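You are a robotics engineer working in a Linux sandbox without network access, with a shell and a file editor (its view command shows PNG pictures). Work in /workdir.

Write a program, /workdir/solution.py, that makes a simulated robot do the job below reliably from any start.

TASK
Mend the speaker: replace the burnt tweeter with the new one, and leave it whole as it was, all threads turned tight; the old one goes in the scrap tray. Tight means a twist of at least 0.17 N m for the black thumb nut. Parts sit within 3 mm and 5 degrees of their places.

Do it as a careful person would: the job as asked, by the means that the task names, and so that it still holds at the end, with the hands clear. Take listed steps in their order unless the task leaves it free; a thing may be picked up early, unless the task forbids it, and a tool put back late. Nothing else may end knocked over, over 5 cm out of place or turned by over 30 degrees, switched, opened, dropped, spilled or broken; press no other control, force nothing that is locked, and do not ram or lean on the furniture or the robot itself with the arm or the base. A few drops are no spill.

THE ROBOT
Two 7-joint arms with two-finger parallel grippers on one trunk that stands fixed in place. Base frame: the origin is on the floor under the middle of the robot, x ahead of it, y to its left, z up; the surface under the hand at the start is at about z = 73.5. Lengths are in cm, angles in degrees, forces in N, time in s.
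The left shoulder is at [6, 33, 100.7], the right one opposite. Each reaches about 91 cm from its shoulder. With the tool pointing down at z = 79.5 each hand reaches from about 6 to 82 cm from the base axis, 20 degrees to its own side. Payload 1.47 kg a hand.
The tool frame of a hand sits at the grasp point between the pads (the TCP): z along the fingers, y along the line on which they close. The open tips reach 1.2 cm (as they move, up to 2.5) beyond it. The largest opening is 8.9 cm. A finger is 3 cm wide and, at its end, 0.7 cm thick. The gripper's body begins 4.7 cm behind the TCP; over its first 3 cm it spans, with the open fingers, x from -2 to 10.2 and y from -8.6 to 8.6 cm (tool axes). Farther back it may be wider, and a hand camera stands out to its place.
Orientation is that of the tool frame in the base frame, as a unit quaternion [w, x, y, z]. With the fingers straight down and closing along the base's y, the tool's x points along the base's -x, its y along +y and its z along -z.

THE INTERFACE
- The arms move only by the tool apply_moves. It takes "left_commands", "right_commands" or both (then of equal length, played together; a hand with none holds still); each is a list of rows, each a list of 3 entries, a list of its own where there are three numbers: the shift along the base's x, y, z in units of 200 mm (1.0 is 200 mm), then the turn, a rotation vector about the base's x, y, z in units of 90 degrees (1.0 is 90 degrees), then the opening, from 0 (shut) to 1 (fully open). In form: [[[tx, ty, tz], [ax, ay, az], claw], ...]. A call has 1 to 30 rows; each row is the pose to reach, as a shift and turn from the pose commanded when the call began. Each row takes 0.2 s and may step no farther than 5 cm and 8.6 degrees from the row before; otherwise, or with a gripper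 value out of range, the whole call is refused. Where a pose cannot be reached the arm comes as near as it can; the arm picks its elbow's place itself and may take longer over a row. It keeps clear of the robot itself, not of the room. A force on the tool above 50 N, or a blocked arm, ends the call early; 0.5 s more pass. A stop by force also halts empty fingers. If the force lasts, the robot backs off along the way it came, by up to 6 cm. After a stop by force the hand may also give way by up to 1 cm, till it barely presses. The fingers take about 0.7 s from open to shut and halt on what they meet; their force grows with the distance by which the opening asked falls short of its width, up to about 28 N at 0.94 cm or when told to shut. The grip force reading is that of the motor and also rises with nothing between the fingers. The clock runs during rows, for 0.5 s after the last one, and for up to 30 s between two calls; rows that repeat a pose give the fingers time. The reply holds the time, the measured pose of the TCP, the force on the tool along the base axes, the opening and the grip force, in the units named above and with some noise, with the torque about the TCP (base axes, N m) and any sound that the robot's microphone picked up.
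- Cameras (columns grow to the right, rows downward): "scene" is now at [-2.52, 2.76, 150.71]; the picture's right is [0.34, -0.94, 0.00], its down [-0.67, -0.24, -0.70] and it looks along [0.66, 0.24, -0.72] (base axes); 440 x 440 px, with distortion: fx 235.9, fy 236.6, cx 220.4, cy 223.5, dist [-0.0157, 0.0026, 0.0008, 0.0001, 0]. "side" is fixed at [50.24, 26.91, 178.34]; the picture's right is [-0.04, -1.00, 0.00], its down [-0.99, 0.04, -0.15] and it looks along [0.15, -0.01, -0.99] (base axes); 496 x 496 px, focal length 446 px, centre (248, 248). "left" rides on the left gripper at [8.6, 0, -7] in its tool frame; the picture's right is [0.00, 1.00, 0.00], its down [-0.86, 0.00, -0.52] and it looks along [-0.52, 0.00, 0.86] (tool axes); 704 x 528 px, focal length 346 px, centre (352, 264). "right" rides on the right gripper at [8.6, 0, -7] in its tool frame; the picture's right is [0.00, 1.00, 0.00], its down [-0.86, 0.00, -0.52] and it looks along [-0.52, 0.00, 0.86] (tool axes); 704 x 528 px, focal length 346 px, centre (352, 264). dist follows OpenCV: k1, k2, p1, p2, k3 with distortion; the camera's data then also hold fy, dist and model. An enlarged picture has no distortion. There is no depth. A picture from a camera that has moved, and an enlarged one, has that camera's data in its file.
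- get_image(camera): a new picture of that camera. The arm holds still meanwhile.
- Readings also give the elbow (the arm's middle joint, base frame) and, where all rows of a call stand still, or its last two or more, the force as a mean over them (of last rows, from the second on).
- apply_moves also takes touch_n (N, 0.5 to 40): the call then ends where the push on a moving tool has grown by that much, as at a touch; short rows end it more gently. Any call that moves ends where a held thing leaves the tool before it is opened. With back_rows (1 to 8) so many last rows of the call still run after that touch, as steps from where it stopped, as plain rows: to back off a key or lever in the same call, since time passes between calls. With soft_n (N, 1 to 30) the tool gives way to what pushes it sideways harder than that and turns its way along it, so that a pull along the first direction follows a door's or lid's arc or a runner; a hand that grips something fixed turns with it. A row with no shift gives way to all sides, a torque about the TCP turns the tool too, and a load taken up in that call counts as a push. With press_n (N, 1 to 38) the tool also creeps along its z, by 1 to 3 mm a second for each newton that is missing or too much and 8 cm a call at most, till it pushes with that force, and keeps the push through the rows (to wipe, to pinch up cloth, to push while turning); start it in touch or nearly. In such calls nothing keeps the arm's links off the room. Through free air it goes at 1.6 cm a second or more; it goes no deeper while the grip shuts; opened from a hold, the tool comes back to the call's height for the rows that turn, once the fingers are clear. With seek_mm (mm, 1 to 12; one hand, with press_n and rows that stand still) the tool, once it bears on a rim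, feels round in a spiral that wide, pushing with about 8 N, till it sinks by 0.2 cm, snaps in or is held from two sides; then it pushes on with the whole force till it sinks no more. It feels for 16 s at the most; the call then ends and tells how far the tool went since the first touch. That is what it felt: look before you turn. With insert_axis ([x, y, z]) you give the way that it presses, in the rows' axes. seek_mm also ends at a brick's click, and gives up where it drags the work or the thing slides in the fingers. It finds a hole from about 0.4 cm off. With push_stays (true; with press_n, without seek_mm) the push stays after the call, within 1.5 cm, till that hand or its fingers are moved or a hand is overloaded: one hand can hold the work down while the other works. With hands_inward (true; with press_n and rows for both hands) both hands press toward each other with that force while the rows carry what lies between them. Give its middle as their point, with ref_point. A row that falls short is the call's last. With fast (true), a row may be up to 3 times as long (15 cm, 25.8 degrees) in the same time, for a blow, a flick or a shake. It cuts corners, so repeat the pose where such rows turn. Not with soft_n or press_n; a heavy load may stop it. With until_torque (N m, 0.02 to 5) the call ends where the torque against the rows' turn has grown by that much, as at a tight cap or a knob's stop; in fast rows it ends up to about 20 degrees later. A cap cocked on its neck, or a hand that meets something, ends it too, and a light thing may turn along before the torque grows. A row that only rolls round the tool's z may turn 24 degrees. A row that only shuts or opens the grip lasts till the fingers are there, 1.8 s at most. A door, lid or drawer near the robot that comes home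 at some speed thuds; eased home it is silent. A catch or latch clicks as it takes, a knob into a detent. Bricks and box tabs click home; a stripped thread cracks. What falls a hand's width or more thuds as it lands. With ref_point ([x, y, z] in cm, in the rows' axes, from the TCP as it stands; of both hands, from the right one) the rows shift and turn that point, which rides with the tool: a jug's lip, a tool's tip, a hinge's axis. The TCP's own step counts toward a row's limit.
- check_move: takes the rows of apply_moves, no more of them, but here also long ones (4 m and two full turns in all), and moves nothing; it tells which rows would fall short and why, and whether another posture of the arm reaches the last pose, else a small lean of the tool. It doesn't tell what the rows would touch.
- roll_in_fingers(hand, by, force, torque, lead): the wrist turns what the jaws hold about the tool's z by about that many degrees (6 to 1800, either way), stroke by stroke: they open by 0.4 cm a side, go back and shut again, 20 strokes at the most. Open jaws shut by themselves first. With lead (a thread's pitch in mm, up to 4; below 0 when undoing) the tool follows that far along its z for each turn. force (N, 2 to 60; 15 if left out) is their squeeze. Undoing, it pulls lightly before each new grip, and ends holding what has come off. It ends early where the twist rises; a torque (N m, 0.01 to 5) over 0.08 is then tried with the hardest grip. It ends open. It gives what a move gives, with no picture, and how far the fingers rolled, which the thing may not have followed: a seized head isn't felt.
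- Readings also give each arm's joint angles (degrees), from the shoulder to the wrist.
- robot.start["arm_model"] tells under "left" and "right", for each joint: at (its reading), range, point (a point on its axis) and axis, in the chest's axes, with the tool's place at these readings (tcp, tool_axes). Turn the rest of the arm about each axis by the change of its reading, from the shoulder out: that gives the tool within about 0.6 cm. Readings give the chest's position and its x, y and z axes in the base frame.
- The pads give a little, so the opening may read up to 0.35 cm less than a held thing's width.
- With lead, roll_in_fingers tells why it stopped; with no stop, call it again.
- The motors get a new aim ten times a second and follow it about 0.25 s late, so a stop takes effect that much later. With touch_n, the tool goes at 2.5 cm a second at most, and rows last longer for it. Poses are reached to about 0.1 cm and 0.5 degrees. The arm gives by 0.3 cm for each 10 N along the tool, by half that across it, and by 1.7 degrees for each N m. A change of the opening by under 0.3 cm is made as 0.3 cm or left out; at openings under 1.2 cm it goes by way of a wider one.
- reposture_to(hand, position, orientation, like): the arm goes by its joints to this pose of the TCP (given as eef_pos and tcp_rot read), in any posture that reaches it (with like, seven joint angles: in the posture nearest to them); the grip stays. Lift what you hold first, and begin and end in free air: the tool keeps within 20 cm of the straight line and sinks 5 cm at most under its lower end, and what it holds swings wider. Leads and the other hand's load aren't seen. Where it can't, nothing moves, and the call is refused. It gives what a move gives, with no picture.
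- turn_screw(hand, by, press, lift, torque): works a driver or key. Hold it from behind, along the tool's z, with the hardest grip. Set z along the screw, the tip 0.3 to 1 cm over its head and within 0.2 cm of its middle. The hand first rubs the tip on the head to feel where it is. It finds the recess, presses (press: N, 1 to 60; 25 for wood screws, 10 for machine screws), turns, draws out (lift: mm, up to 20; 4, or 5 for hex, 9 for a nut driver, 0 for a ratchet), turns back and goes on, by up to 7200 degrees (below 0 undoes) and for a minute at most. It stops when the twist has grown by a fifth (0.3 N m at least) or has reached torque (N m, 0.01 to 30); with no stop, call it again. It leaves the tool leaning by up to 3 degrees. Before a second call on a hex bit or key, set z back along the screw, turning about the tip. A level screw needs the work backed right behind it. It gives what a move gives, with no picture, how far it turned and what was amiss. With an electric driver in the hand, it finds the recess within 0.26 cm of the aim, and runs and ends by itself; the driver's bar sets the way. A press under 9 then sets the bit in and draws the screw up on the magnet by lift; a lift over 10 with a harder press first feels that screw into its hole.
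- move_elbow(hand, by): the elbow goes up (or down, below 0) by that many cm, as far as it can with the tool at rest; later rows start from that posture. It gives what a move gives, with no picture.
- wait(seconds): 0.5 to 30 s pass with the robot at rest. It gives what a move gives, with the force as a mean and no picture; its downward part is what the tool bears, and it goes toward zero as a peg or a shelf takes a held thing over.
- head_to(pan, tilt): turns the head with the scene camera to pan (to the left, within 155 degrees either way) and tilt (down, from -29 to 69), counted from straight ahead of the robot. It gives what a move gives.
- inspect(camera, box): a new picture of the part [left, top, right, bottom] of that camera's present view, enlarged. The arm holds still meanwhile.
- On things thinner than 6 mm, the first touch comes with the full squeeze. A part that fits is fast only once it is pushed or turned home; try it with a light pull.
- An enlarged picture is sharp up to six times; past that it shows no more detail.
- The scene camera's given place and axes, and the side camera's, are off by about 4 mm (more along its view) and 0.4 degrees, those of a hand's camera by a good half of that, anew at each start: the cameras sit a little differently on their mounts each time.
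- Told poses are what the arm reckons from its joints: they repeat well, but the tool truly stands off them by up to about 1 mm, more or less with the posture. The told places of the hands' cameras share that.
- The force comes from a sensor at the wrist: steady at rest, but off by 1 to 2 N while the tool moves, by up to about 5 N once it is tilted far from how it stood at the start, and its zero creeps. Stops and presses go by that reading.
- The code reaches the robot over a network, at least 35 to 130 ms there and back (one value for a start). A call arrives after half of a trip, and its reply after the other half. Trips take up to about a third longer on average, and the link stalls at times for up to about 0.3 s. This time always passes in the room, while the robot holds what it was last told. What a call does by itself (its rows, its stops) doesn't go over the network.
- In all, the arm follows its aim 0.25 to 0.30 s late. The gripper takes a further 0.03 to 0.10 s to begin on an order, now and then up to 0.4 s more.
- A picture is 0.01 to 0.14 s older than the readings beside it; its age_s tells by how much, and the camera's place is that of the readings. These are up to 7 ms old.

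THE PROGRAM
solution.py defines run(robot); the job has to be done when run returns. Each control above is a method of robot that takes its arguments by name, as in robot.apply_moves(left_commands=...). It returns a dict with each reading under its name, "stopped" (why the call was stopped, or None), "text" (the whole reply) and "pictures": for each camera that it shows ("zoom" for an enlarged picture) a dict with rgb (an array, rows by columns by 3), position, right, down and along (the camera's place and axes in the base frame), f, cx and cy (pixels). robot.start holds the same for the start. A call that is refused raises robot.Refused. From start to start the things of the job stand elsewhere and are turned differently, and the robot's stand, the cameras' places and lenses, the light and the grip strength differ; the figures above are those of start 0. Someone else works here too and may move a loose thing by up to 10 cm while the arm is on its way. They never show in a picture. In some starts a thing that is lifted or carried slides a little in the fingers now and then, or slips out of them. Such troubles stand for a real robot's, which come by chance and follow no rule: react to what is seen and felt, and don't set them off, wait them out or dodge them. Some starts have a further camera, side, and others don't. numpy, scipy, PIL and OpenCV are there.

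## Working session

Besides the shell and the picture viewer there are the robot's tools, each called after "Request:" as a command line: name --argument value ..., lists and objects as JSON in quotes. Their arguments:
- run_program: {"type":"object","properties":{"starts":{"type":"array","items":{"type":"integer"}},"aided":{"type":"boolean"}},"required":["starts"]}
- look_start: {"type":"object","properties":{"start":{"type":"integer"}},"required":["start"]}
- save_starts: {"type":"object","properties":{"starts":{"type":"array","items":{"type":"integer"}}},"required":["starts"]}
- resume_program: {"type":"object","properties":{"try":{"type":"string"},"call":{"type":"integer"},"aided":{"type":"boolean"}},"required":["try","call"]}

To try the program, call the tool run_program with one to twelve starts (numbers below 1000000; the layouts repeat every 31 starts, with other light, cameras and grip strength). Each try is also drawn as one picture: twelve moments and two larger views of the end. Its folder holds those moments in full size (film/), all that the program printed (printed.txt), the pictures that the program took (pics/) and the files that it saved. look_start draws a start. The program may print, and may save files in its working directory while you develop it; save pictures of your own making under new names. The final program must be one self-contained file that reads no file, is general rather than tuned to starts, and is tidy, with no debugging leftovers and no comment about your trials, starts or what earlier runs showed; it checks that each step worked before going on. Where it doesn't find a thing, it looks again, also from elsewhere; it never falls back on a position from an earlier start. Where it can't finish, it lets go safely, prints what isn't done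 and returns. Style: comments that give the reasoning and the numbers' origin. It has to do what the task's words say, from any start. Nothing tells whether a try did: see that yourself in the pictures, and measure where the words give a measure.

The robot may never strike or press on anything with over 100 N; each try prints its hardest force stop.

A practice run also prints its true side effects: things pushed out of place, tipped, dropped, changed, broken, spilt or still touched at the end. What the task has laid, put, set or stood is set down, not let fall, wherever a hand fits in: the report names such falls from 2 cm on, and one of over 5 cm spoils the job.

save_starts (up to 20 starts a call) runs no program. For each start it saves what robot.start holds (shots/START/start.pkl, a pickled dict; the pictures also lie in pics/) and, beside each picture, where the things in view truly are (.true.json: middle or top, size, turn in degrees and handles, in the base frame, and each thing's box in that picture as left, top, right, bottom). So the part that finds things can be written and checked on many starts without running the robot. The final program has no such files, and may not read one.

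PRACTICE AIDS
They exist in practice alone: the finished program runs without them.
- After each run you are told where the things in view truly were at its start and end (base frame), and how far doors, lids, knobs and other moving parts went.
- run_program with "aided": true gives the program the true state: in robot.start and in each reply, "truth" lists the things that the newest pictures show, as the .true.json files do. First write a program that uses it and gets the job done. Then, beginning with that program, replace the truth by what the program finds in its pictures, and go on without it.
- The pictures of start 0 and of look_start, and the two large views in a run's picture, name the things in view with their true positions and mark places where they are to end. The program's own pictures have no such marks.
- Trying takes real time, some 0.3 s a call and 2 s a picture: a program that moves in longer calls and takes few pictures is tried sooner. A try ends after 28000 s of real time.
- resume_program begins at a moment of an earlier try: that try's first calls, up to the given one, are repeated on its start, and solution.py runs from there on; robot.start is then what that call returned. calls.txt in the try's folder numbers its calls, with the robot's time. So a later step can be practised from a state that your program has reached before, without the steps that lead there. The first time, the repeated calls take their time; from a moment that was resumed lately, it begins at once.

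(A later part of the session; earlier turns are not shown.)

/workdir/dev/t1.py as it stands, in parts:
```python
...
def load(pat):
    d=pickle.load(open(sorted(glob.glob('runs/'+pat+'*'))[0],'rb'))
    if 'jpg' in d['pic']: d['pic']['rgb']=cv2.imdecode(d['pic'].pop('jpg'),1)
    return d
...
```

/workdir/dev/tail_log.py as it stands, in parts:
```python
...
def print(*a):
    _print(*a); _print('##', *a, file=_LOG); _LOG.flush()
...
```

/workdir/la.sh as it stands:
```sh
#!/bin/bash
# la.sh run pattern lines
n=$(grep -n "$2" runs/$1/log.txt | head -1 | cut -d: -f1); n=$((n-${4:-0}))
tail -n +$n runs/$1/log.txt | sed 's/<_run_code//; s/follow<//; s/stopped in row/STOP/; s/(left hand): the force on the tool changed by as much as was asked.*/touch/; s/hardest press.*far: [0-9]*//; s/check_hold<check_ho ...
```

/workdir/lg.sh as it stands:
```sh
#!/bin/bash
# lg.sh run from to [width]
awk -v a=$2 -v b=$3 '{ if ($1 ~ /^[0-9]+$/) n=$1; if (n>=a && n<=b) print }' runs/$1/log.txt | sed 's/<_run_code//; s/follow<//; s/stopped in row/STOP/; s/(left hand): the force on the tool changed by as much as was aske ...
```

```bash
cd /workdir && python - <<'EOF'
import pickle, glob, cv2, numpy as np
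fs = sorted(glob.glob('runs/031_start201/q*.pkl'))
def im(f):
    d = pickle.load(open(f,'rb')); return cv2.imdecode(d['pic']['jpg'],1)[:,:,::-1], d['tag']
a,t1 = im(fs[0]); 
last=[f for f in fs if im(f)[0].shape==(528,704,3)][-1]
b,t2 = im(last); print(t1,t2,fs[0],last)
cv2.imwrite('pics/endcheck.png', np.hstack([a,b]))
EOF
```

```text
look<look_out<survey look_closely<see<see<check_down<screw_on runs/031_start201/q0003.pkl runs/031_start201/q0463.pkl
```

View /workdir/pics/endcheck.png

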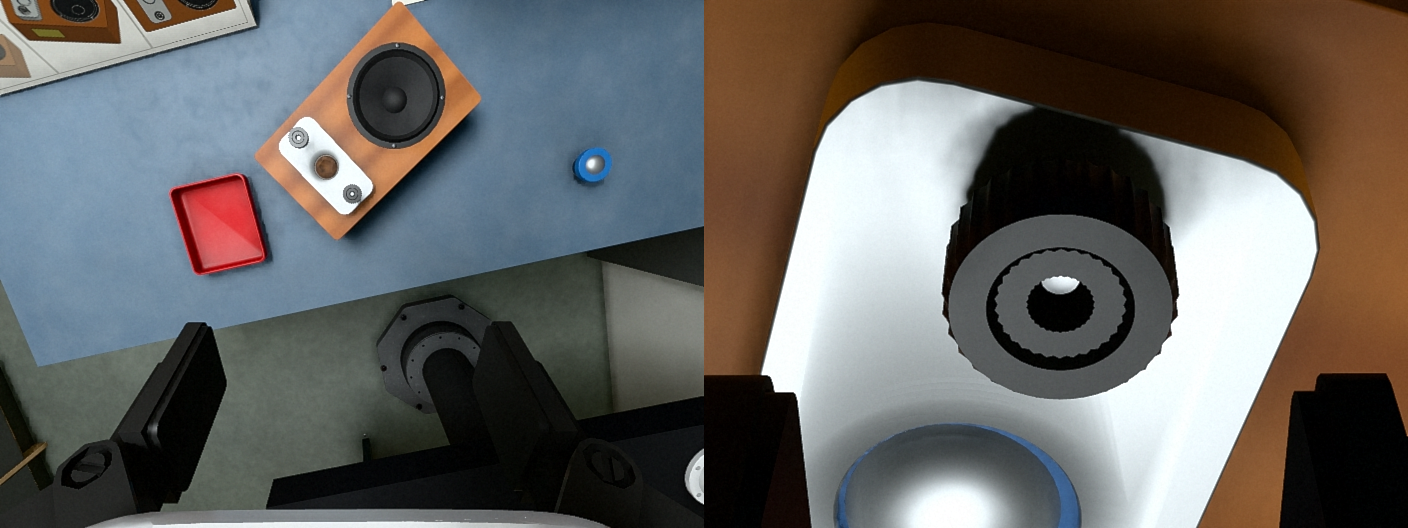

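```bash
cd /workdir && ls pics | head -80 | tr '\n' ' '; df -h /workdir | tail -1; du -sh runs
```

```text
a.png b.png endcheck.png m_left.png m_right.png m_scene.png m_side.png /dev/vda        252G   11G   71G  13% /
8.9G	runs
```

Request:
run_program --starts '[212,213,214,215,216,217,218,219,220,221,222,223]'

```text
start 212: the program ran to its end; ended at 703 s after 380 calls; force stops 0; side effects: none; picture: runs/032_start212/film.png
truly, at the start (base frame, cm): cherry wall speaker middle [67.8, 10.9, 78.3], turned -100.0 degrees; new tweeter middle [59.1, -13.3, 75.1], turned -62.0 degrees; aluminium face plate middle [69.0, 17.6, 81.7], turned -100.0 degrees; black thumb nut middle [64.6, 18.4, 83.1], turned -100.0 degrees; black thumb nut middle [73.4, 16.8, 83.1], turned -100.0 degrees; burnt tweeter middle [69.0, 17.6, 80.8], turned -100.0 degrees; scrap top [66.0, 39.5, 73.9], turned -90.0 degrees; scrap tray middle [66.0, 39.5, 74.7], turned -90.0 degrees
truly, at the end (base frame, cm): cherry wall speaker middle [67.9, 11.0, 78.3], turned -102.0 degrees; new tweeter middle [69.2, 17.7, 80.8], turned -30.0 degrees; aluminium face plate middle [69.3, 17.7, 81.7], turned -102.0 degrees; black thumb nut middle [64.9, 18.6, 83.1], turned 8.0 degrees; black thumb nut middle [73.7, 16.8, 83.1], turned 20.0 degrees; burnt tweeter middle [66.0, 39.4, 75.5], turned -79.0 degrees; scrap top [66.1, 39.5, 73.9], turned -90.0 degrees; scrap tray middle [66.1, 39.5, 74.7], turned -90.0 degrees
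Done: find the speaker, the tray and the new tweeter.
Done: measure the speaker.
Done: take off the near nut.
Done: take off the far nut.
Done: take off the face plate.
Done: put the burnt tweeter in the scrap tray.
Done: put the new tweeter in.
Done: put the face plate back.
Done: screw the far nut tight.
Done: screw the near nut tight.
Done: slide the speaker back.

start 213: the program ran to its end; ended at 781 s after 433 calls; force stops 0; side effects: none; picture: runs/032_start213/film.png
truly, at the start (base frame, cm): cherry wall speaker middle [68.1, 15.8, 78.3], turned -126.0 degrees; new tweeter middle [60.8, -7.4, 75.1], turned 65.0 degrees; aluminium face plate middle [72.1, 21.2, 81.7], turned -126.0 degrees; black thumb nut middle [68.5, 23.9, 83.1], turned -126.0 degrees; black thumb nut middle [75.8, 18.6, 83.1], turned -126.0 degrees; burnt tweeter middle [72.1, 21.3, 80.8], turned -126.0 degrees; scrap top [66.0, 44.5, 73.9], turned -90.0 degrees
truly, at the end (base frame, cm): cherry wall speaker middle [67.5, 16.2, 78.3], turned -125.0 degrees; new tweeter middle [71.4, 21.8, 80.8], turned 60.0 degrees; aluminium face plate middle [71.4, 21.8, 81.7], turned -125.0 degrees; black thumb nut middle [67.8, 24.4, 83.1], turned 35.0 degrees; black thumb nut middle [75.1, 19.2, 83.1], turned 120.0 degrees; burnt tweeter middle [65.9, 44.7, 75.5], turned -98.0 degrees; scrap top [66.0, 44.5, 73.9], turned -90.0 degrees; scrap tray middle [66.0, 44.5, 74.7], turned -90.0 degrees; leaflet middle [94.8, 56.1, 86.8], turned -75.0 degrees; leaflet middle [98.6, -7.0, 86.8], turned 90.0 degrees
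Done: find the speaker, the tray and the new tweeter.
Done: measure the speaker.
Done: take off the near nut.
Done: take off the far nut.
Done: take off the face plate.
Done: put the burnt tweeter in the scrap tray.
Done: put the new tweeter in.
Trouble: the face plate slipped out of the fingers.
Done: put the face plate back.
Done: screw the far nut tight.
Done: screw the near nut tight.
Done: slide the speaker back.

start 214: the program ran to its end; ended at 728 s after 411 calls; force stops 0; side effects: none; picture: runs/032_start214/film.png
truly, at the start (base frame, cm): cherry wall speaker middle [71.9, 23.8, 78.3], turned -73.0 degrees; new tweeter middle [76.5, -1.1, 75.1], turned 18.0 degrees; aluminium face plate middle [69.8, 30.3, 81.7], turned -73.0 degrees; black thumb nut middle [65.5, 29.0, 83.1], turned -73.0 degrees; black thumb nut middle [74.1, 31.7, 83.1], turned -73.0 degrees; burnt tweeter middle [69.8, 30.3, 80.8], turned -73.0 degrees; scrap top [66.0, 49.5, 73.9], turned -90.0 degrees; scrap tray middle [66.0, 49.5, 74.7], turned -90.0 degrees
truly, at the end (base frame, cm): cherry wall speaker middle [71.7, 23.9, 78.3], turned -73.0 degrees; new tweeter middle [69.7, 30.4, 80.8], turned 66.0 degrees; aluminium face plate middle [69.7, 30.4, 81.7], turned -73.0 degrees; black thumb nut middle [65.4, 29.0, 83.1], turned 128.0 degrees; black thumb nut middle [74.0, 31.7, 83.1], turned -6.0 degrees; burnt tweeter middle [66.0, 49.4, 75.5], turned -57.0 degrees; scrap top [66.0, 49.5, 73.9], turned -90.0 degrees; scrap tray middle [66.0, 49.5, 74.7], turned -90.0 degrees
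Done: find the speaker, the tray and the new tweeter.
Done: measure the speaker.
Done: take off the near nut.
Done: take off the far nut.
Done: take off the face plate.
Done: put the burnt tweeter in the scrap tray.
Done: put the new tweeter in.
Done: put the face plate back.
Done: screw the far nut tight.
Done: screw the near nut tight.
Done: slide the speaker back.

start 215: the program ran to its end; ended at 760 s after 431 calls; force stops 0; side effects: none; picture: runs/032_start215/film.png
truly, at the start (base frame, cm): cherry wall speaker middle [70.3, 16.8, 78.3], turned -107.0 degrees; new tweeter middle [67.0, -9.2, 75.1], turned 84.0 degrees; aluminium face plate middle [72.3, 23.3, 81.7], turned -107.0 degrees; black thumb nut middle [68.0, 24.6, 83.1], turned -107.0 degrees; black thumb nut middle [76.6, 22.0, 83.1], turned -107.0 degrees; burnt tweeter middle [72.3, 23.3, 80.8], turned -107.0 degrees; scrap top [66.0, 39.5, 73.9], turned -90.0 degrees; scrap tray middle [66.0, 39.5, 74.7], turned -90.0 degrees
truly, at the end (base frame, cm): cherry wall speaker middle [69.8, 17.3, 78.3], turned -107.0 degrees; new tweeter middle [71.7, 23.8, 80.8], turned 97.0 degrees; aluminium face plate middle [71.8, 23.9, 81.7], turned -107.0 degrees; black thumb nut middle [67.5, 25.1, 83.1], turned 7.0 degrees; black thumb nut middle [76.1, 22.5, 83.1], turned 33.0 degrees; burnt tweeter middle [65.9, 39.6, 75.5], turned -83.0 degrees; scrap top [66.0, 39.5, 73.9], turned -90.0 degrees; scrap tray middle [66.0, 39.5, 74.7], turned -90.0 degrees; leaflet middle [97.2, 50.9, 86.8], turned -80.0 degrees
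Done: find the speaker, the tray and the new tweeter.
Done: measure the speaker.
Done: take off the near nut.
Done: take off the far nut.
Done: take off the face plate.
Done: put the burnt tweeter in the scrap tray.
Done: put the new tweeter in.
Done: put the face plate back.
Done: screw the far nut tight.
Done: screw the near nut tight.
Done: slide the speaker back.

start 216: the program ran to its end; ended at 726 s after 420 calls; force stops 0; side effects: none; picture: runs/032_start216/film.png
truly, at the start (base frame, cm): cherry wall speaker middle [74.5, 15.0, 78.3], turned -104.0 degrees; new tweeter middle [55.3, 0.4, 75.1], turned 95.0 degrees; aluminium face plate middle [76.1, 21.6, 81.7], turned -104.0 degrees; black thumb nut middle [71.7, 22.7, 83.1], turned -104.0 degrees; black thumb nut middle [80.5, 20.5, 83.1], turned -104.0 degrees; burnt tweeter middle [76.1, 21.6, 80.8], turned -104.0 degrees; scrap top [66.0, 39.5, 73.9], turned -90.0 degrees; scrap tray middle [66.0, 39.5, 74.7], turned -90.0 degrees
truly, at the end (base frame, cm): cherry wall speaker middle [73.5, 15.4, 78.3], turned -105.0 degrees; new tweeter middle [75.2, 21.9, 80.8], turned 95.0 degrees; aluminium face plate middle [75.3, 21.9, 81.7], turned -105.0 degrees; black thumb nut middle [70.9, 23.1, 83.1], turned 19.0 degrees; black thumb nut middle [79.6, 20.8, 83.1], turned -58.0 degrees; burnt tweeter middle [66.0, 39.4, 75.5], turned -83.0 degrees; scrap top [66.0, 39.5, 73.9], turned -90.0 degrees; scrap tray middle [66.0, 39.5, 74.7], turned -90.0 degrees; leaflet middle [98.6, 39.5, 86.8], turned -83.0 degrees
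Done: find the speaker, the tray and the new tweeter.
Done: measure the speaker.
Done: take off the near nut.
Done: take off the far nut.
Done: take off the face plate.
Done: put the burnt tweeter in the scrap tray.
Done: put the new tweeter in.
Done: put the face plate back.
Done: screw the far nut tight.
Done: screw the near nut tight.
Done: slide the speaker back.

start 217: the program ran to its end; ended at 674 s after 380 calls; force stops 0; side effects: none; picture: runs/032_start217/film.png
truly, at the start (base frame, cm): cherry wall speaker middle [67.3, 26.4, 78.3], turned -111.0 degrees; new tweeter middle [66.0, 2.5, 75.1], turned 76.0 degrees; aluminium face plate middle [69.7, 32.8, 81.7], turned -111.0 degrees; black thumb nut middle [65.5, 34.4, 83.1], turned -111.0 degrees; black thumb nut middle [73.9, 31.2, 83.1], turned -111.0 degrees; burnt tweeter middle [69.7, 32.8, 80.8], turned -111.0 degrees; scrap top [66.0, 49.5, 73.9], turned -90.0 degrees; scrap tray middle [66.0, 49.5, 74.7], turned -90.0 degrees
truly, at the end (base frame, cm): cherry wall speaker middle [67.2, 26.6, 78.3], turned -111.0 degrees; new tweeter middle [69.7, 32.9, 80.8], turned 85.0 degrees; aluminium face plate middle [69.7, 32.9, 81.7], turned -111.0 degrees; black thumb nut middle [65.4, 34.5, 83.1], turned 135.0 degrees; black thumb nut middle [73.8, 31.3, 83.1], turned 48.0 degrees; burnt tweeter middle [66.0, 49.4, 75.5], turned -99.0 degrees; scrap top [66.0, 49.5, 73.9], turned -90.0 degrees; scrap tray middle [66.0, 49.5, 74.7], turned -90.0 degrees; leaflet middle [95.0, 49.9, 86.8], turned -87.0 degrees
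Done: find the speaker, the tray and the new tweeter.
Done: measure the speaker.
Done: take off the near nut.
Done: take off the far nut.
Done: take off the face plate.
Done: put the burnt tweeter in the scrap tray.
Done: put the new tweeter in.
Done: put the face plate back.
Done: screw the far nut tight.
Done: screw the near nut tight.
Done: slide the speaker back.

start 218: the program ran to its end; ended at 1061 s after 524 calls; force stops 0; side effects: none; picture: runs/032_start218/film.png
truly, at the start (base frame, cm): cherry wall speaker middle [67.3, 21.6, 78.3], turned -40.0 degrees; new tweeter middle [57.4, 1.5, 75.1], turned 39.0 degrees; aluminium face plate middle [62.1, 26.0, 81.7], turned -40.0 degrees; black thumb nut middle [59.2, 22.5, 83.1], turned -40.0 degrees; black thumb nut middle [65.0, 29.4, 83.1], turned -40.0 degrees; burnt tweeter middle [62.1, 26.0, 80.8], turned -40.0 degrees; scrap top [66.0, 44.5, 73.9], turned -90.0 degrees
truly, at the end (base frame, cm): cherry wall speaker middle [67.2, 21.7, 78.3], turned -42.0 degrees; new tweeter middle [62.1, 26.2, 80.8], turned 117.0 degrees; aluminium face plate middle [62.2, 26.2, 81.7], turned -42.0 degrees; black thumb nut middle [59.1, 22.9, 83.1], turned 87.0 degrees; black thumb nut middle [65.1, 29.6, 83.1], turned 79.0 degrees; burnt tweeter middle [66.4, 44.5, 75.5], turned 14.0 degrees; scrap top [66.4, 44.3, 73.9], turned -90.0 degrees; scrap tray middle [66.4, 44.3, 74.7], turned -90.0 degrees
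Done: find the speaker, the tray and the new tweeter.
Done: measure the speaker.
Done: take off the near nut.
Done: take off the far nut.
Done: take off the face plate.
Trouble: the burnt tweeter slipped out of the fingers.
Trouble: the burnt tweeter slipped out of the fingers.
Trouble: the burnt tweeter is nowhere to be seen.
Done: put the burnt tweeter in the scrap tray.
Done: put the new tweeter in.
Done: put the face plate back.
Done: screw the far nut tight.
Done: screw the near nut tight.
Done: slide the speaker back.

start 219: the program ran to its end; ended at 703 s after 374 calls; force stops 0; side effects: none; picture: runs/032_start219/film.png
truly, at the start (base frame, cm): cherry wall speaker middle [72.6, 22.5, 78.3], turned -62.0 degrees; new tweeter middle [68.9, 0.4, 75.1], turned 106.0 degrees; aluminium face plate middle [69.5, 28.5, 81.7], turned -62.0 degrees; black thumb nut middle [65.5, 26.5, 83.1], turned -62.0 degrees; black thumb nut middle [73.5, 30.6, 83.1], turned -62.0 degrees; burnt tweeter middle [69.5, 28.5, 80.8], turned -62.0 degrees; scrap top [71.0, 44.5, 73.9], turned -90.0 degrees; scrap tray middle [71.0, 44.5, 74.7], turned -90.0 degrees
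truly, at the end (base frame, cm): cherry wall speaker middle [72.6, 22.6, 78.3], turned -62.0 degrees; new tweeter middle [69.4, 28.6, 80.8], turned 179.0 degrees; aluminium face plate middle [69.4, 28.6, 81.7], turned -63.0 degrees; black thumb nut middle [65.4, 26.5, 83.1], turned 87.0 degrees; black thumb nut middle [73.4, 30.7, 83.1], turned 63.0 degrees; burnt tweeter middle [70.9, 44.6, 75.5], turned -53.0 degrees; scrap top [71.0, 44.5, 73.9], turned -90.0 degrees; scrap tray middle [71.0, 44.5, 74.7], turned -90.0 degrees; leaflet middle [99.2, 43.9, 86.8], turned -84.0 degrees
Done: find the speaker, the tray and the new tweeter.
Done: measure the speaker.
Done: take off the near nut.
Done: take off the far nut.
Done: take off the face plate.
Done: put the burnt tweeter in the scrap tray.
Done: put the new tweeter in.
Done: put the face plate back.
Done: screw the far nut tight.
Done: screw the near nut tight.
Done: slide the speaker back.

start 220: the program ran to its end; ended at 707 s after 373 calls; force stops 0; side effects: none; picture: runs/032_start220/film.png
truly, at the start (base frame, cm): cherry wall speaker middle [69.0, 7.8, 78.3], turned -74.0 degrees; new tweeter middle [53.5, -1.3, 75.1], turned 57.0 degrees; aluminium face plate middle [67.0, 14.4, 81.7], turned -74.0 degrees; black thumb nut middle [62.7, 13.1, 83.1], turned -74.0 degrees; black thumb nut middle [71.4, 15.6, 83.1], turned -74.0 degrees; burnt tweeter middle [67.0, 14.4, 80.8], turned -74.0 degrees; scrap top [66.0, 39.5, 73.9], turned -90.0 degrees; scrap tray middle [66.0, 39.5, 74.7], turned -90.0 degrees
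truly, at the end (base frame, cm): cherry wall speaker middle [69.0, 8.0, 78.3], turned -75.0 degrees; new tweeter middle [67.2, 14.5, 80.8], turned 102.0 degrees; aluminium face plate middle [67.2, 14.6, 81.7], turned -75.0 degrees; black thumb nut middle [62.9, 13.4, 83.1], turned 31.0 degrees; black thumb nut middle [71.6, 15.7, 83.1], turned 60.0 degrees; burnt tweeter middle [66.2, 39.6, 75.5], turned -53.0 degrees; scrap top [66.0, 39.5, 73.9], turned -90.0 degrees; scrap tray middle [66.0, 39.5, 74.7], turned -90.0 degrees; leaflet middle [97.4, 35.2, 86.8], turned -91.0 degrees
Done: find the speaker, the tray and the new tweeter.
Done: measure the speaker.
Done: take off the near nut.
Done: take off the far nut.
Done: take off the face plate.
Done: put the burnt tweeter in the scrap tray.
Done: put the new tweeter in.
Done: put the face plate back.
Done: screw the far nut tight.
Done: screw the near nut tight.
Done: slide the speaker back.

start 221: the program ran to its end; ended at 705 s after 397 calls; force stops 0; side effects: none; picture: runs/032_start221/film.png
truly, at the start (base frame, cm): cherry wall speaker middle [65.8, 16.5, 78.3], turned -64.0 degrees; new tweeter middle [67.8, -4.2, 75.1], turned -29.0 degrees; aluminium face plate middle [62.8, 22.6, 81.7], turned -64.0 degrees; black thumb nut middle [58.8, 20.6, 83.1], turned -64.0 degrees; black thumb nut middle [66.9, 24.5, 83.1], turned -64.0 degrees; burnt tweeter middle [62.8, 22.6, 80.8], turned -64.0 degrees; scrap top [66.0, 39.5, 73.9], turned -90.0 degrees; scrap tray middle [66.0, 39.5, 74.7], turned -90.0 degrees
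truly, at the end (base frame, cm): cherry wall speaker middle [65.8, 16.5, 78.3], turned -65.0 degrees; new tweeter middle [62.9, 22.6, 80.8], turned 56.0 degrees; aluminium face plate middle [62.9, 22.7, 81.7], turned -65.0 degrees; black thumb nut middle [58.8, 20.7, 83.1], turned -136.0 degrees; black thumb nut middle [67.0, 24.6, 83.1], turned 61.0 degrees; burnt tweeter middle [66.0, 39.4, 75.5], turned -43.0 degrees; scrap top [66.0, 39.5, 73.9], turned -90.0 degrees; scrap tray middle [66.0, 39.5, 74.7], turned -90.0 degrees
Done: find the speaker, the tray and the new tweeter.
Done: measure the speaker.
Done: take off the near nut.
Done: take off the far nut.
Done: take off the face plate.
Done: put the burnt tweeter in the scrap tray.
Done: put the new tweeter in.
Done: put the face plate back.
Done: screw the far nut tight.
Done: screw the near nut tight.
Done: slide the speaker back.

start 222: the program ran to its end; ended at 731 s after 424 calls; force stops 0; side effects: none; picture: runs/032_start222/film.png
truly, at the start (base frame, cm): cherry wall speaker middle [73.2, 12.6, 78.3], turned -91.0 degrees; new tweeter middle [63.5, -11.6, 75.1], turned 143.0 degrees; aluminium face plate middle [73.3, 19.4, 81.7], turned -91.0 degrees; black thumb nut middle [68.8, 19.5, 83.1], turned -91.0 degrees; black thumb nut middle [77.8, 19.4, 83.1], turned -91.0 degrees; burnt tweeter middle [73.3, 19.4, 80.8], turned -91.0 degrees; scrap top [71.0, 39.5, 73.9], turned -90.0 degrees
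truly, at the end (base frame, cm): cherry wall speaker middle [72.5, 13.0, 78.3], turned -90.0 degrees; new tweeter middle [72.5, 19.8, 80.8], turned -132.0 degrees; aluminium face plate middle [72.6, 19.8, 81.7], turned -90.0 degrees; black thumb nut middle [68.0, 19.8, 83.1], turned 36.0 degrees; black thumb nut middle [77.0, 19.8, 83.1], turned 34.0 degrees; burnt tweeter middle [71.4, 39.4, 75.5], turned -68.0 degrees; scrap top [71.0, 39.5, 73.9], turned -90.0 degrees; scrap tray middle [71.0, 39.5, 74.7], turned -90.0 degrees
Done: find the speaker, the tray and the new tweeter.
Done: measure the speaker.
Done: take off the near nut.
Done: take off the far nut.
Done: take off the face plate.
Done: put the burnt tweeter in the scrap tray.
Done: put the new tweeter in.
Done: put the face plate back.
Done: screw the far nut tight.
Done: screw the near nut tight.
Done: slide the speaker back.

start 223: the program ran to its end; ended at 676 s after 381 calls; force stops 0; side effects: none; picture: runs/032_start223/film.png
truly, at the start (base frame, cm): cherry wall speaker middle [71.0, 20.6, 78.3], turned -84.0 degrees; new tweeter middle [59.7, 1.7, 75.1], turned 116.0 degrees; aluminium face plate middle [70.3, 27.3, 81.7], turned -84.0 degrees; black thumb nut middle [65.8, 26.9, 83.1], turned -84.0 degrees; black thumb nut middle [74.7, 27.8, 83.1], turned -84.0 degrees; burnt tweeter middle [70.3, 27.3, 80.8], turned -84.0 degrees; scrap top [66.0, 44.5, 73.9], turned -90.0 degrees; scrap tray middle [66.0, 44.5, 74.7], turned -90.0 degrees
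truly, at the end (base frame, cm): cherry wall speaker middle [70.9, 20.6, 78.3], turned -85.0 degrees; new tweeter middle [70.3, 27.4, 80.8], turned 151.0 degrees; aluminium face plate middle [70.3, 27.4, 81.7], turned -85.0 degrees; black thumb nut middle [65.8, 27.0, 83.1], turned 48.0 degrees; black thumb nut middle [74.7, 27.8, 83.1], turned 32.0 degrees; burnt tweeter middle [66.0, 44.6, 75.5], turned -73.0 degrees; scrap top [66.0, 44.5, 73.9], turned -90.0 degrees; scrap tray middle [66.0, 44.5, 74.7], turned -90.0 degrees
Done: find the speaker, the tray and the new tweeter.
Done: measure the speaker.
Done: take off the near nut.
Done: take off the far nut.
Done: take off the face plate.
Done: put the burnt tweeter in the scrap tray.
Done: put the new tweeter in.
Done: put the face plate back.
Done: screw the far nut tight.
Done: screw the near nut tight.
Done: slide the speaker back.
```

```bash
cd /workdir && ./la.sh 032_start218 "left the tool" 150 3 190 | grep -v "get_image\|inspect" | grep -v "move<travel" | head -75
```

```text
    held [ 0.01 -0.02  3.03] [-0.  0. -1.] [0.36, 0.47, 0.86, 0.86, 0.86]
    see scrap tray 13 True [66.08 44.26 73.5 ] -0.1 [0.91, 0.9, 0.37, 0.36]  TRUE []
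184 t340.6 move<lower<set_down<scrap_burnt_tweeter l [66.11, 44.21, 88.2] f10.4 l0.2 F [0.3, -0.1, -1.3] T -0.01 w 4.56 g 27.1
185 t344.4 lower<set_down<scrap_burnt_tweeter l [66.07, 44.24, 79.97] f10.6 l0.3 F [1.0, -0.6, -0.4] T -0.01 w 0.0 g 3.3 STOP 18 (left hand): the held thing left the tool; the commanded pose
## Trouble: the burnt tweeter slipped out of the fingers.
186 t345.4 set_claw<back_off l [66.04, 44.23, 79.94] f10.6 l0.3 F [0.6, -0.3, -0.3] T -0.01 w 1.48 g 0.0
187 t348.0 back_off l [66.09, 44.22, 83.95] f10.6 l0.3 F [0.3, 0.0, -0.6] T -0.01 w 1.48 g 0.0
188 t349.4 move<rise<unfold<look_out l [66.03, 44.2, 94.02] f10.6 l0.3 F [-0.1, -0.3, -0.5] T 0.0 w 1.48 g 0.0
189 t350.9 unfold<look_out<find_fallen<hunt<approach<pick_up l [60.47, 43.19, 96.01] f10.2 l20.2 F [-0.8, -0.4, -0.1] T 0.01 w 1.48 g 0.0 elbow [13.11, 34.2, 129.61] [-6.9, 3.8, -3.7, 120.7,
    see speaker 1.5 True [62.15 25.86 81.  ] 49.6 [0.99, 0.99, 0.98, 0.98]  TRUE []
    any_way 1 [([66.0, 44.4, 74.9], 5, 0.9), ([66.0, 44.4, 74.9], 5, 0.9), ([66.1, 44.5, 75.8], 7, 0.9), ([66.0, 44.4, 74.9], 5, 0.9)]
    any_way 5 [([66.0, 44.4, 75.6], 0, 0.91), ([66.0, 44.4, 75.6], 0, 0.91), ([66.0, 44.4, 75.6], 0, 0.91), ([66.0, 44.4, 75.6], 0, 0.91)]
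    measure burnt tweeter True [65.95 44.41 75.7 ] 0.0 TRUE []
204 t398.2 set_claw<approach<pick_up<fetch<scrap_burnt_tweeter l [66.07, 44.39, 87.82] f100.8 l0.3 F [-0.1, 0.0, -0.4] T 0.0 w 6.36 g 0.1
    see burnt tweeter 1.5 True [65.97 44.4  75.7 ] -0.8 [0.89, 0.88, 0.27, 0.26]  TRUE []
    see burnt tweeter 1.5 True [65.96 44.45 75.7 ] -0.8 [0.91, 0.91, 0.3, 0.23]  TRUE []
209 t403.4 move<close_on<pick_up<fetch l [65.97, 44.43, 81.28] f59.1 l0.2 F [-0.3, 0.1, -0.1] T 0.0 w 6.36 g 0.1
210 t405.6 close_on<pick_up<fetch<scrap_burnt_tweeter l [65.97, 44.4, 78.23] f59.1 l0.2 F [0.1, 0.2, -0.2] T 0.0 w 6.36 g 0.2
211 t407.3 set_claw<close_on<pick_up<fetch<scrap_burnt_tweeter l [65.99, 44.4, 78.26] f59.1 l0.2 F [0.1, 0.0, -0.2] T 0.0 w 4.61 g 27.8
212 t409.3 pick_up<fetch<scrap_burnt_tweeter l [65.95, 44.4, 80.87] f59.1 l0.2 F [0.3, 0.1, -1.4] T 0.0 w 4.61 g 27.5
## Trouble: the burnt tweeter slipped out of the fingers.
214 t412.3 set_claw<back_off l [66.09, 44.23, 88.34] f10.4 l0.4 F [0.3, -0.1, -0.4] T 0.0 w 3.08 g 0.1
215 t413.5 move<rise<unfold<look_out l [66.07, 44.23, 94.05] f10.4 l0.4 F [0.2, 0.0, -0.4] T 0.0 w 3.08 g 0.1
216 t415.0 unfold<look_out<find_fallen<hunt<approach<pick_up l [60.53, 43.17, 96.01] f10.4 l19.9 F [-1.2, -0.3, 0.0] T 0.02 w 3.08 g 0.0 elbow [13.19, 34.3, 129.61] [-9.1, 4.0, -1.5, 120.3, 
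    see speaker 1.5 True [62.14 25.86 81.  ] 49.6 [0.99, 0.99, 0.99, 0.99]  TRUE []
    any_way 1 [([66.4, 40.7, 77.5], 66, 0.49), ([66.5, 40.7, 76.9], 66, 0.48), ([62.8, 42.7, 85.5], 74, 0.46), ([62.7, 42.6, 84.3], 70, 0.43)]
219 t430.8 unfold<look_out<find_fallen<hunt<approach<pick_up l [60.8, 54.17, 96.03] f21.1 l19.9 F [-0.7, -0.2, -0.2] T 0.0 w 3.08 g 0.1 elbow [16.6, 34.09, 128.5] [9.3, 11.6, -32.1, 112.7, 1
    see speaker 1.5 True [62.18 25.97 81.  ] 49.6 [0.77, 0.77, 0.75, 0.75]  TRUE []
    any_way 1 [([63.6, 50.5, 76.5], 75, 0.54), ([70.3, 48.7, 80.1], 68, 0.33), ([69.1, 49.5, 85.9], 71, 0.34), ([63.5, 64.5, 82.5], 13, 0.33)]
222 t446.2 unfold<look_out<find_fallen<hunt<approach<pick_up l [60.4, 32.29, 95.99] f-0.8 l20.2 F [-0.6, -0.3, -0.1] T 0.03 w 3.08 g 0.0 elbow [12.21, 32.89, 129.8] [4.2, 2.0, -3.4, 123.0, -
    see speaker 1.5 True [62.17 25.94 81.  ] 49.6 [0.99, 0.99, 0.99, 0.99]  TRUE []
    any_way 1 [([66.5, 40.2, 77.5], 66, 0.54), ([66.5, 40.1, 77.6], 66, 0.51), ([62.8, 39.0, 85.9], 74, 0.46), ([67.0, 39.8, 75.9], 20, 0.41)]
225 t458.0 unfold<look_out<find_fallen<hunt<approach<pick_up l [72.53, 43.42, 96.02] f8.6 l20.2 F [-0.8, -0.2, -0.2] T 0.01 w 3.08 g 0.1 elbow [23.19, 36.6, 124.71] [-13.5, 26.1, 5.5, 90.3, 
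    see speaker 1.5 True [62.1  25.83 81.  ] 49.9 [0.99, 0.99, 0.99, 0.99]  TRUE []
    any_way 1 [([73.7, 45.8, 76.8], 73, 0.43), ([73.9, 46.3, 78.0], 73, 0.42), ([73.7, 41.6, 76.7], 73, 0.4), ([73.7, 41.6, 76.7], 73, 0.39)]
228 t473.7 unfold<look_out<find_fallen<hunt<approach<pick_up l [48.52, 43.0, 95.9] f13.3 l20.2 F [-1.3, -0.9, -0.6] T 0.02 w 3.08 g 0.2 elbow [3.8, 24.89, 129.3] [-52.3, -23.3, 38.0, 143.3, 
    see speaker 1.5 True [62.2  25.93 81.  ] 49.6 [0.87, 0.87, 0.87, 0.87]  TRUE []
    any_way 1 [([62.1, 40.0, 75.8], 68, 0.48), ([58.3, 46.5, 77.2], 69, 0.45), ([58.4, 44.3, 76.7], 70, 0.45), ([58.1, 41.6, 77.9], 69, 0.4)]
231 t490.2 unfold<look_out<find_fallen<hunt<approach<pick_up l [72.7, 54.56, 95.98] f17.7 l19.8 F [-0.7, -0.5, -0.5] T 0.02 w 3.08 g 0.1 elbow [24.98, 39.19, 122.82] [-18.1, 32.0, 0.2, 80.8,
    see speaker 1.5 False [0.3]  TRUE []
    see speaker 13 False [0.53, 0.49, 0.3, 0.19]  TRUE []
    any_way 1 [([75.3, 48.1, 85.7], 75, 0.43), ([85.3, 49.6, 82.7], 71, 0.43), ([85.7, 54.3, 79.5], 67, 0.4), ([84.6, 61.0, 80.6], 67, 0.37)]
234 t499.5 unfold<look_out<find_fallen<hunt<approach<pick_up l [72.38, 32.37, 95.96] f-0.6 l19.9 F [-0.5, -0.1, -0.8] T 0.02 w 3.08 g 0.1 elbow [22.89, 29.0, 124.91] [20.5, 26.1, -24.1, 92.5
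    see speaker 1.5 True [62.16 25.85 81.  ] 49.5 [0.99, 0.99, 0.99, 0.99]  TRUE []
    any_way 1 [([76.2, 26.9, 85.6], 72, 0.47), ([76.4, 26.5, 84.9], 72, 0.46), ([71.1, 40.1, 76.1], 171, 0.37), ([70.3, 40.7, 73.2], 167, 0.37)]
237 t513.7 unfold<look_out<find_fallen<hunt<approach<pick_up l [49.13, 53.74, 96.03] f25.7 l19.8 F [-0.5, -0.4, -0.6] T 0.0 w 3.08 g 0.1 elbow [6.11, 33.0, 130.5] [-25.6, -10.0, -0.1, 135.9,
    see speaker 1.5 False [0.32, 0.31]  TRUE []
    see speaker 13 False [0.31, 0.28, 0.23, 0.18]  TRUE []
    any_way 1 [([58.2, 47.9, 77.5], 71, 0.43), ([61.3, 50.9, 77.7], 75, 0.45), ([57.2, 49.9, 85.1], 72, 0.39), ([62.3, 50.0, 74.0], 74, 0.39)]
240 t531.2 unfold<look_out<find_fallen<hunt<approach<pick_up l [48.37, 32.38, 96.0] f-0.6 l19.9 F [-0.5, -0.1, 0.0] T 0.01 w 3.08 g 0.1 elbow [1.1, 42.81, 128.39] [44.7, -28.1, -42.2, 144.7,
    see speaker 1.5 True [62.19 25.9  81.  ] 49.5 [1.0, 0.98, 0.47, 0.4]  TRUE []
    any_way 1 [([53.0, 25.3, 78.1], 70, 0.41), ([58.3, 40.2, 76.2], 65, 0.35), ([60.9, 39.9, 77.5], 21, 0.34), ([60.0, 38.7, 83.6], 168, 0.38)]
243 t544.5 unfold<look_out<hunt<approach<pick_up<fetch l [60.6, 43.17, 96.01] f10.4 l20.0 F [-0.5, 0.2, -0.5] T -0.01 w 3.08 g 0.0 elbow [13.21, 34.28, 129.6] [-10.7, 4.1, 0.2, 120.4, 0.2, 3
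    see speaker 1.5 True [62.15 25.9  81.  ] 49.6 [0.99, 0.99, 0.99, 0.99]  TRUE []
    see burnt tweeter 25.6 False [0.45, 0.42, 0.34, 0.33]  TRUE []
245 t546.9 unfold<look_out<hunt<approach<pick_up<fetch l [60.7, 52.43, 95.93] f19.5 l19.9 F [-0.6, 0.0, -0.7] T 0.0 w 3.08 g 0.0 elbow [15.11, 35.9, 128.88] [-15.3, 8.7, -4.5, 114.6, 1.5, 36
    see speaker 1.5 True [62.19 25.98 81.  ] 49.5 [0.82, 0.82, 0.81, 0.81]  TRUE []
    see burnt tweeter 25.6 False [0.38, 0.38, 0.35, 0.33]  TRUE []
247 t550.1 unfold<look_out<hunt<approach<pick_up<fetch l [60.4, 34.25, 95.97] f1.3 l20.0 F [-0.6, -0.1, -0.1] T 0.01 w 3.08 g 0.0 elbow [12.29, 33.2, 129.79] [-5.4, 2.0, 4.1, 122.9, -0.3, 35
    see speaker 1.5 True [62.15 25.92 81.  ] 49.7 [0.99, 0.99, 0.99, 0.99]  TRUE []
    see burnt tweeter 25.6 False [0.55, 0.54, 0.44, 0.39]  TRUE []
249 t552.7 unfold<look_out<hunt<approach<pick_up<fetch l [60.41, 21.24, 115.96] f-12.0 l20.1 F [-0.5, -0.1, -0.8] T 0.01 w 3.08 g 0.1 elbow [11.5, 31.92, 129.9] [1.7, 0.6, 10.6, 91.3, 0.0, 6
    see speaker 1.5 True [62.25 25.87 81.  ] 49.6 [0.99, 0.99, 0.99, 0.99]  TRUE []
    see burnt tweeter 41.6 False [0.56, 0.45, 0.43, 0.42]  TRUE []
251 t555.5 unfold<look_out<hunt<approach<pick_up<fetch l [58.65, 50.15, 105.97] f18.4 l19.8 F [-0.2, -0.2, -0.7] T 0.01 w 3.08 g 0.1 elbow [10.69, 34.6, 130.11] [-13.1, -0.6, -4.9, 109.0, -0
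    see speaker 1.5 True [62.19 25.81 81.  ] 49.6 [0.99, 0.99, 0.99, 0.99]  TRUE []
    see burnt tweeter 33.6 False [0.42, 0.41, 0.41, 0.37]  TRUE []
253 t559.0 unfold<look_out<hunt<approach<pick_up<fetch l [59.25, 1.12, 103.99] f-31.2 l19.8 F [-0.4, 0.0, -0.5] T 0.02 w 3.08 g 0.1 elbow [16.91, 28.5, 127.99] [14.3, 13.4, 18.7, 95.6, -5.6,
    see speaker 1.5 True [62.2  25.93 81.  ] 49.6 [0.98, 0.98, 0.98, 0.98]  TRUE []
    see burnt tweeter 32.0 False [0.31, 0.3, 0.29, 0.28]  TRUE []
255 t562.1 unfold<make_way_for<look_out<hunt<approach<pick_up l [38.01, 29.91, 108.03] f-0.1 l10.2 F [-0.2, 0.1, 0.0] T 0.02 w 3.08 g 0.0 elbow [-8.49, 34.3, 126.7] [5.3, -39.4, 0.5, 135.1, 
256 t563.7 unfold<look_out<hunt<approach<pick_up<fetch r [62.53, -19.34, 107.95] f13.6 l19.5 F [-0.7, 0.1, -0.5] T 0.02 w 8.87 g 0.0 elbow [13.51, -31.3, 129.5] [9.8, 4.7, 4.0, 99.3, -0.5, 5
    see speaker 1.5 True [62.34 26.19 81.  ] 50.2 [1.0, 1.0, 1.0, 1.0]  TRUE []
    see burnt tweeter 35.2 False [0.38, 0.36, 0.34, 0.31]  TRUE []
258 t567.3 unfold<make_way_for<look_out<hunt<approach<pick_up r [37.96, -29.71, 107.99] f-0.1 l10.3 F [-0.4, 0.1, 0.2] T 0.02 w 8.87 g 0.0 elbow [-8.5, -34.29, 126.69] [5.3, -39.5, 0.9, 135.
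```

```bash
cd /workdir && grep -n "^21[0-4] " runs/032_start218/log.txt | cut -c1-420; ./lg.sh 032_start218 262 300 170 | grep -v "get_image\|inspect" | grep -v "move<travel" | head -30; python - <<'EOF'
import pickle, glob, cv2, numpy as np
def im(n):
    d = pickle.load(open(f'/workdir/runs/032_start218/q{n:04d}.pkl','rb')); return cv2.resize(cv2.imdecode(d['pic']['jpg'],1)[:,:,::-1], (528,396))
import os
ns=[n for n in range(205,300) if os.path.exists(f'/workdir/runs/032_start218/q{n:04d}.pkl')]
print(ns)
cv2.imwrite('/workdir/pics/s218.png', np.hstack([im(217), im(218), im(244)]))
EOF
```

```text
266:210 t405.6 close_on<pick_up<fetch<scrap_burnt_tweeter l [65.97, 44.4, 78.23] f59.1 l0.2 F [0.1, 0.2, -0.2] T 0.0 w 6.36 g 0.2
267:211 t407.3 set_claw<close_on<pick_up<fetch<scrap_burnt_tweeter l [65.99, 44.4, 78.26] f59.1 l0.2 F [0.1, 0.0, -0.2] T 0.0 w 4.61 g 27.8
268:212 t409.3 pick_up<fetch<scrap_burnt_tweeter l [65.95, 44.4, 80.87] f59.1 l0.2 F [0.3, 0.1, -1.4] T 0.0 w 4.61 g 27.5
269:213 t411.3 move<travel<scrap_burnt_tweeter l [66.08, 44.24, 88.34] f10.4 l0.4 F [0.3, 0.1, -0.2] T 0.01 w 1.6 g 3.1 stopped in row 8 (left hand): the held thing left the tool; the commanded pose is now the measured one
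271:214 t412.3 set_claw<back_off l [66.09, 44.23, 88.34] f10.4 l0.4 F [0.3, -0.1, -0.4] T 0.0 w 3.08 g 0.1
262 t575.0 unfold<look_out<hunt<approach<pick_up<fetch r [58.32, -28.45, 99.97] f4.9 l19.4 F [-0.6, 0.5, 0.1] T 0.01 w 8.87 g 0.1 elbow [9.42, -32.69, 130.29] [5.7, -3.7,
    see speaker 1.5 False [0.0]  TRUE []
    see speaker 13 False [0.0]  TRUE []
    see burnt tweeter 28.8 False [0.33, 0.27, 0.26, 0.22]  TRUE []
## Trouble: the burnt tweeter is nowhere to be seen.
264 t577.2 unfold<make_way_for<look_out<find_fallen<hunt<approach r [37.97, -29.71, 108.07] f-0.0 l10.4 F [-0.5, 0.2, 0.2] T 0.02 w 8.87 g 0.0 elbow [-8.61, -34.21, 126.6
265 t578.8 unfold<look_out<find_fallen<hunt<approach<pick_up l [60.59, 43.22, 95.94] f10.5 l19.9 F [-0.4, 0.0, -0.3] T -0.02 w 3.08 g 0.0 elbow [13.2, 34.31, 129.5] [-9.2
    see speaker 1.5 True [62.15 25.86 81.  ] 49.6 [0.99, 0.99, 0.96, 0.96]  TRUE []
    any_way 1 [([66.6, 40.8, 78.2], 65, 0.58), ([66.4, 40.6, 76.9], 65, 0.46), ([62.7, 42.6, 84.8], 74, 0.45), ([62.8, 42.8, 85.7], 74, 0.44)]
    any_way 5 [([66.7, 40.7, 76.0], 67, 0.7), ([66.7, 40.7, 76.0], 67, 0.69), ([66.3, 40.5, 74.8], 70, 0.34), ([66.3, 40.7, 77.1], 64, 0.31)]
    measure burnt tweeter True [66.71 40.68 76.03] 67.0 TRUE []
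280 t623.8 set_claw<approach<pick_up<fetch<scrap_burnt_tweeter l [66.6, 40.81, 87.78] f97.2 l0.2 F [0.8, 0.1, -0.8] T -0.01 w 6.36 g 0.2
283 t630.8 move<close_on<pick_up<fetch l [66.73, 40.25, 81.24] f-83.0 l0.2 F [0.3, 0.0, -0.7] T 0.0 w 6.36 g 0.0
284 t632.8 close_on<pick_up<fetch<scrap_burnt_tweeter l [66.75, 40.27, 78.28] f-83.0 l0.2 F [0.3, 0.3, -0.3] T 0.0 w 6.36 g 0.0
285 t634.5 set_claw<close_on<pick_up<fetch<scrap_burnt_tweeter l [66.76, 40.23, 78.41] f-83.0 l0.2 F [-0.1, 0.1, 1.9] T -0.01 w 4.56 g 27.5
286 t636.5 pick_up<fetch<scrap_burnt_tweeter l [66.75, 40.19, 80.94] f-83.0 l0.2 F [0.1, 0.5, -1.4] T 0.0 w 4.56 g 27.7
    held [-0.51 -0.05  2.41] [ 0.92  0.   -0.39] [0.93, 0.93, 0.93]
    see scrap tray 13 True [66.45 44.41 73.5 ] -0.1 [0.94, 0.91, 0.84, 0.48]  TRUE []
    see face plate 1.5 True [62.07 68.13 73.5 ] 32.1 [1.0, 1.0, 0.47, 0.44]  TRUE []
    see far nut 1.5 True [65.09 56.12 73.5 ] 0.0 [0.82, 0.82, 0.81, 0.81] [0.82] TRUE []
292 t647.1 move<lower<set_down<set_aside l [55.41, 55.19, 86.14] f24.4 l60.0 F [-2.6, -0.4, -2.2] T -0.08 w 4.56 g 27.7 elbow [17.1, 50.9, 121.69] [-69.5, 38.2, 52.4, 146
293 t650.7 lower<set_down<set_aside<fetch l [55.36, 55.26, 79.42] f24.5 l60.0 F [-2.4, -0.4, -2.3] T -0.07 w 4.56 g 27.5 elbow [20.59, 54.19, 115.68] [-63.5, 52.1, 43.5, 
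294 t655.0 lower<set_down<set_aside<fetch l [55.45, 55.14, 77.15] f24.3 l60.1 F [-2.1, 0.1, -1.2] T -0.11 w 4.56 g 27.6 elbow [21.5, 54.99, 113.3] [-62.3, 57.0, 41.6, 139
295 t656.0 set_claw<release<set_down<set_aside<fetch l [55.4, 55.25, 77.14] f24.3 l60.1 F [-2.5, -0.6, -1.8] T -0.06 w 6.39 g 0.1 elbow [21.49, 55.09, 113.29] [-62.4, 57.
296 t657.4 move<rise<set_down<set_aside l [55.32, 55.17, 82.12] f24.3 l60.1 F [-2.5, -0.4, -1.6] T -0.09 w 6.39 g 0.0 elbow [19.39, 52.81, 118.3] [-65.0, 46.2, 46.0, 144.
297 t658.8 move<rise<unfold<look_out l [55.38, 55.17, 93.96] f24.1 l60.2 F [-2.2, -0.4, -1.7] T -0.06 w 6.39 g 0.1 elbow [12.4, 43.2, 127.89] [-80.9, 17.7, 64.3, 149.5, 2
298 t661.2 unfold<look_out<find_fallen<hunt<set_aside<fetch l [51.8, 53.67, 96.01] f24.4 l20.1 F [-0.6, 0.2, -0.4] T -0.03 w 6.36 g 0.0 elbow [8.09, 33.89, 130.39] [-25.4
    see speaker 1.5 False [0.5, 0.5, 0.5, 0.5]  TRUE []
    see speaker 13 False [0.55, 0.54, 0.5, 0.5]  TRUE []
    any_way 1 [([57.2, 55.9, 75.5], 7, 0.96), ([57.2, 55.9, 75.5], 7, 0.96), ([57.0, 56.0, 75.0], 6, 0.92), ([56.9, 56.0, 75.5], 13, 0.81)]
[206, 208, 217, 218, 220, 221, 223, 224, 226, 227, 229, 230, 232, 233, 235, 236, 238, 239, 241, 242, 244, 246, 248, 250, 252, 254, 257, 260, 263, 266, 267, 269, 270, 272, 273, 275, 276, 278, 279, 290, 291, 299]
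```

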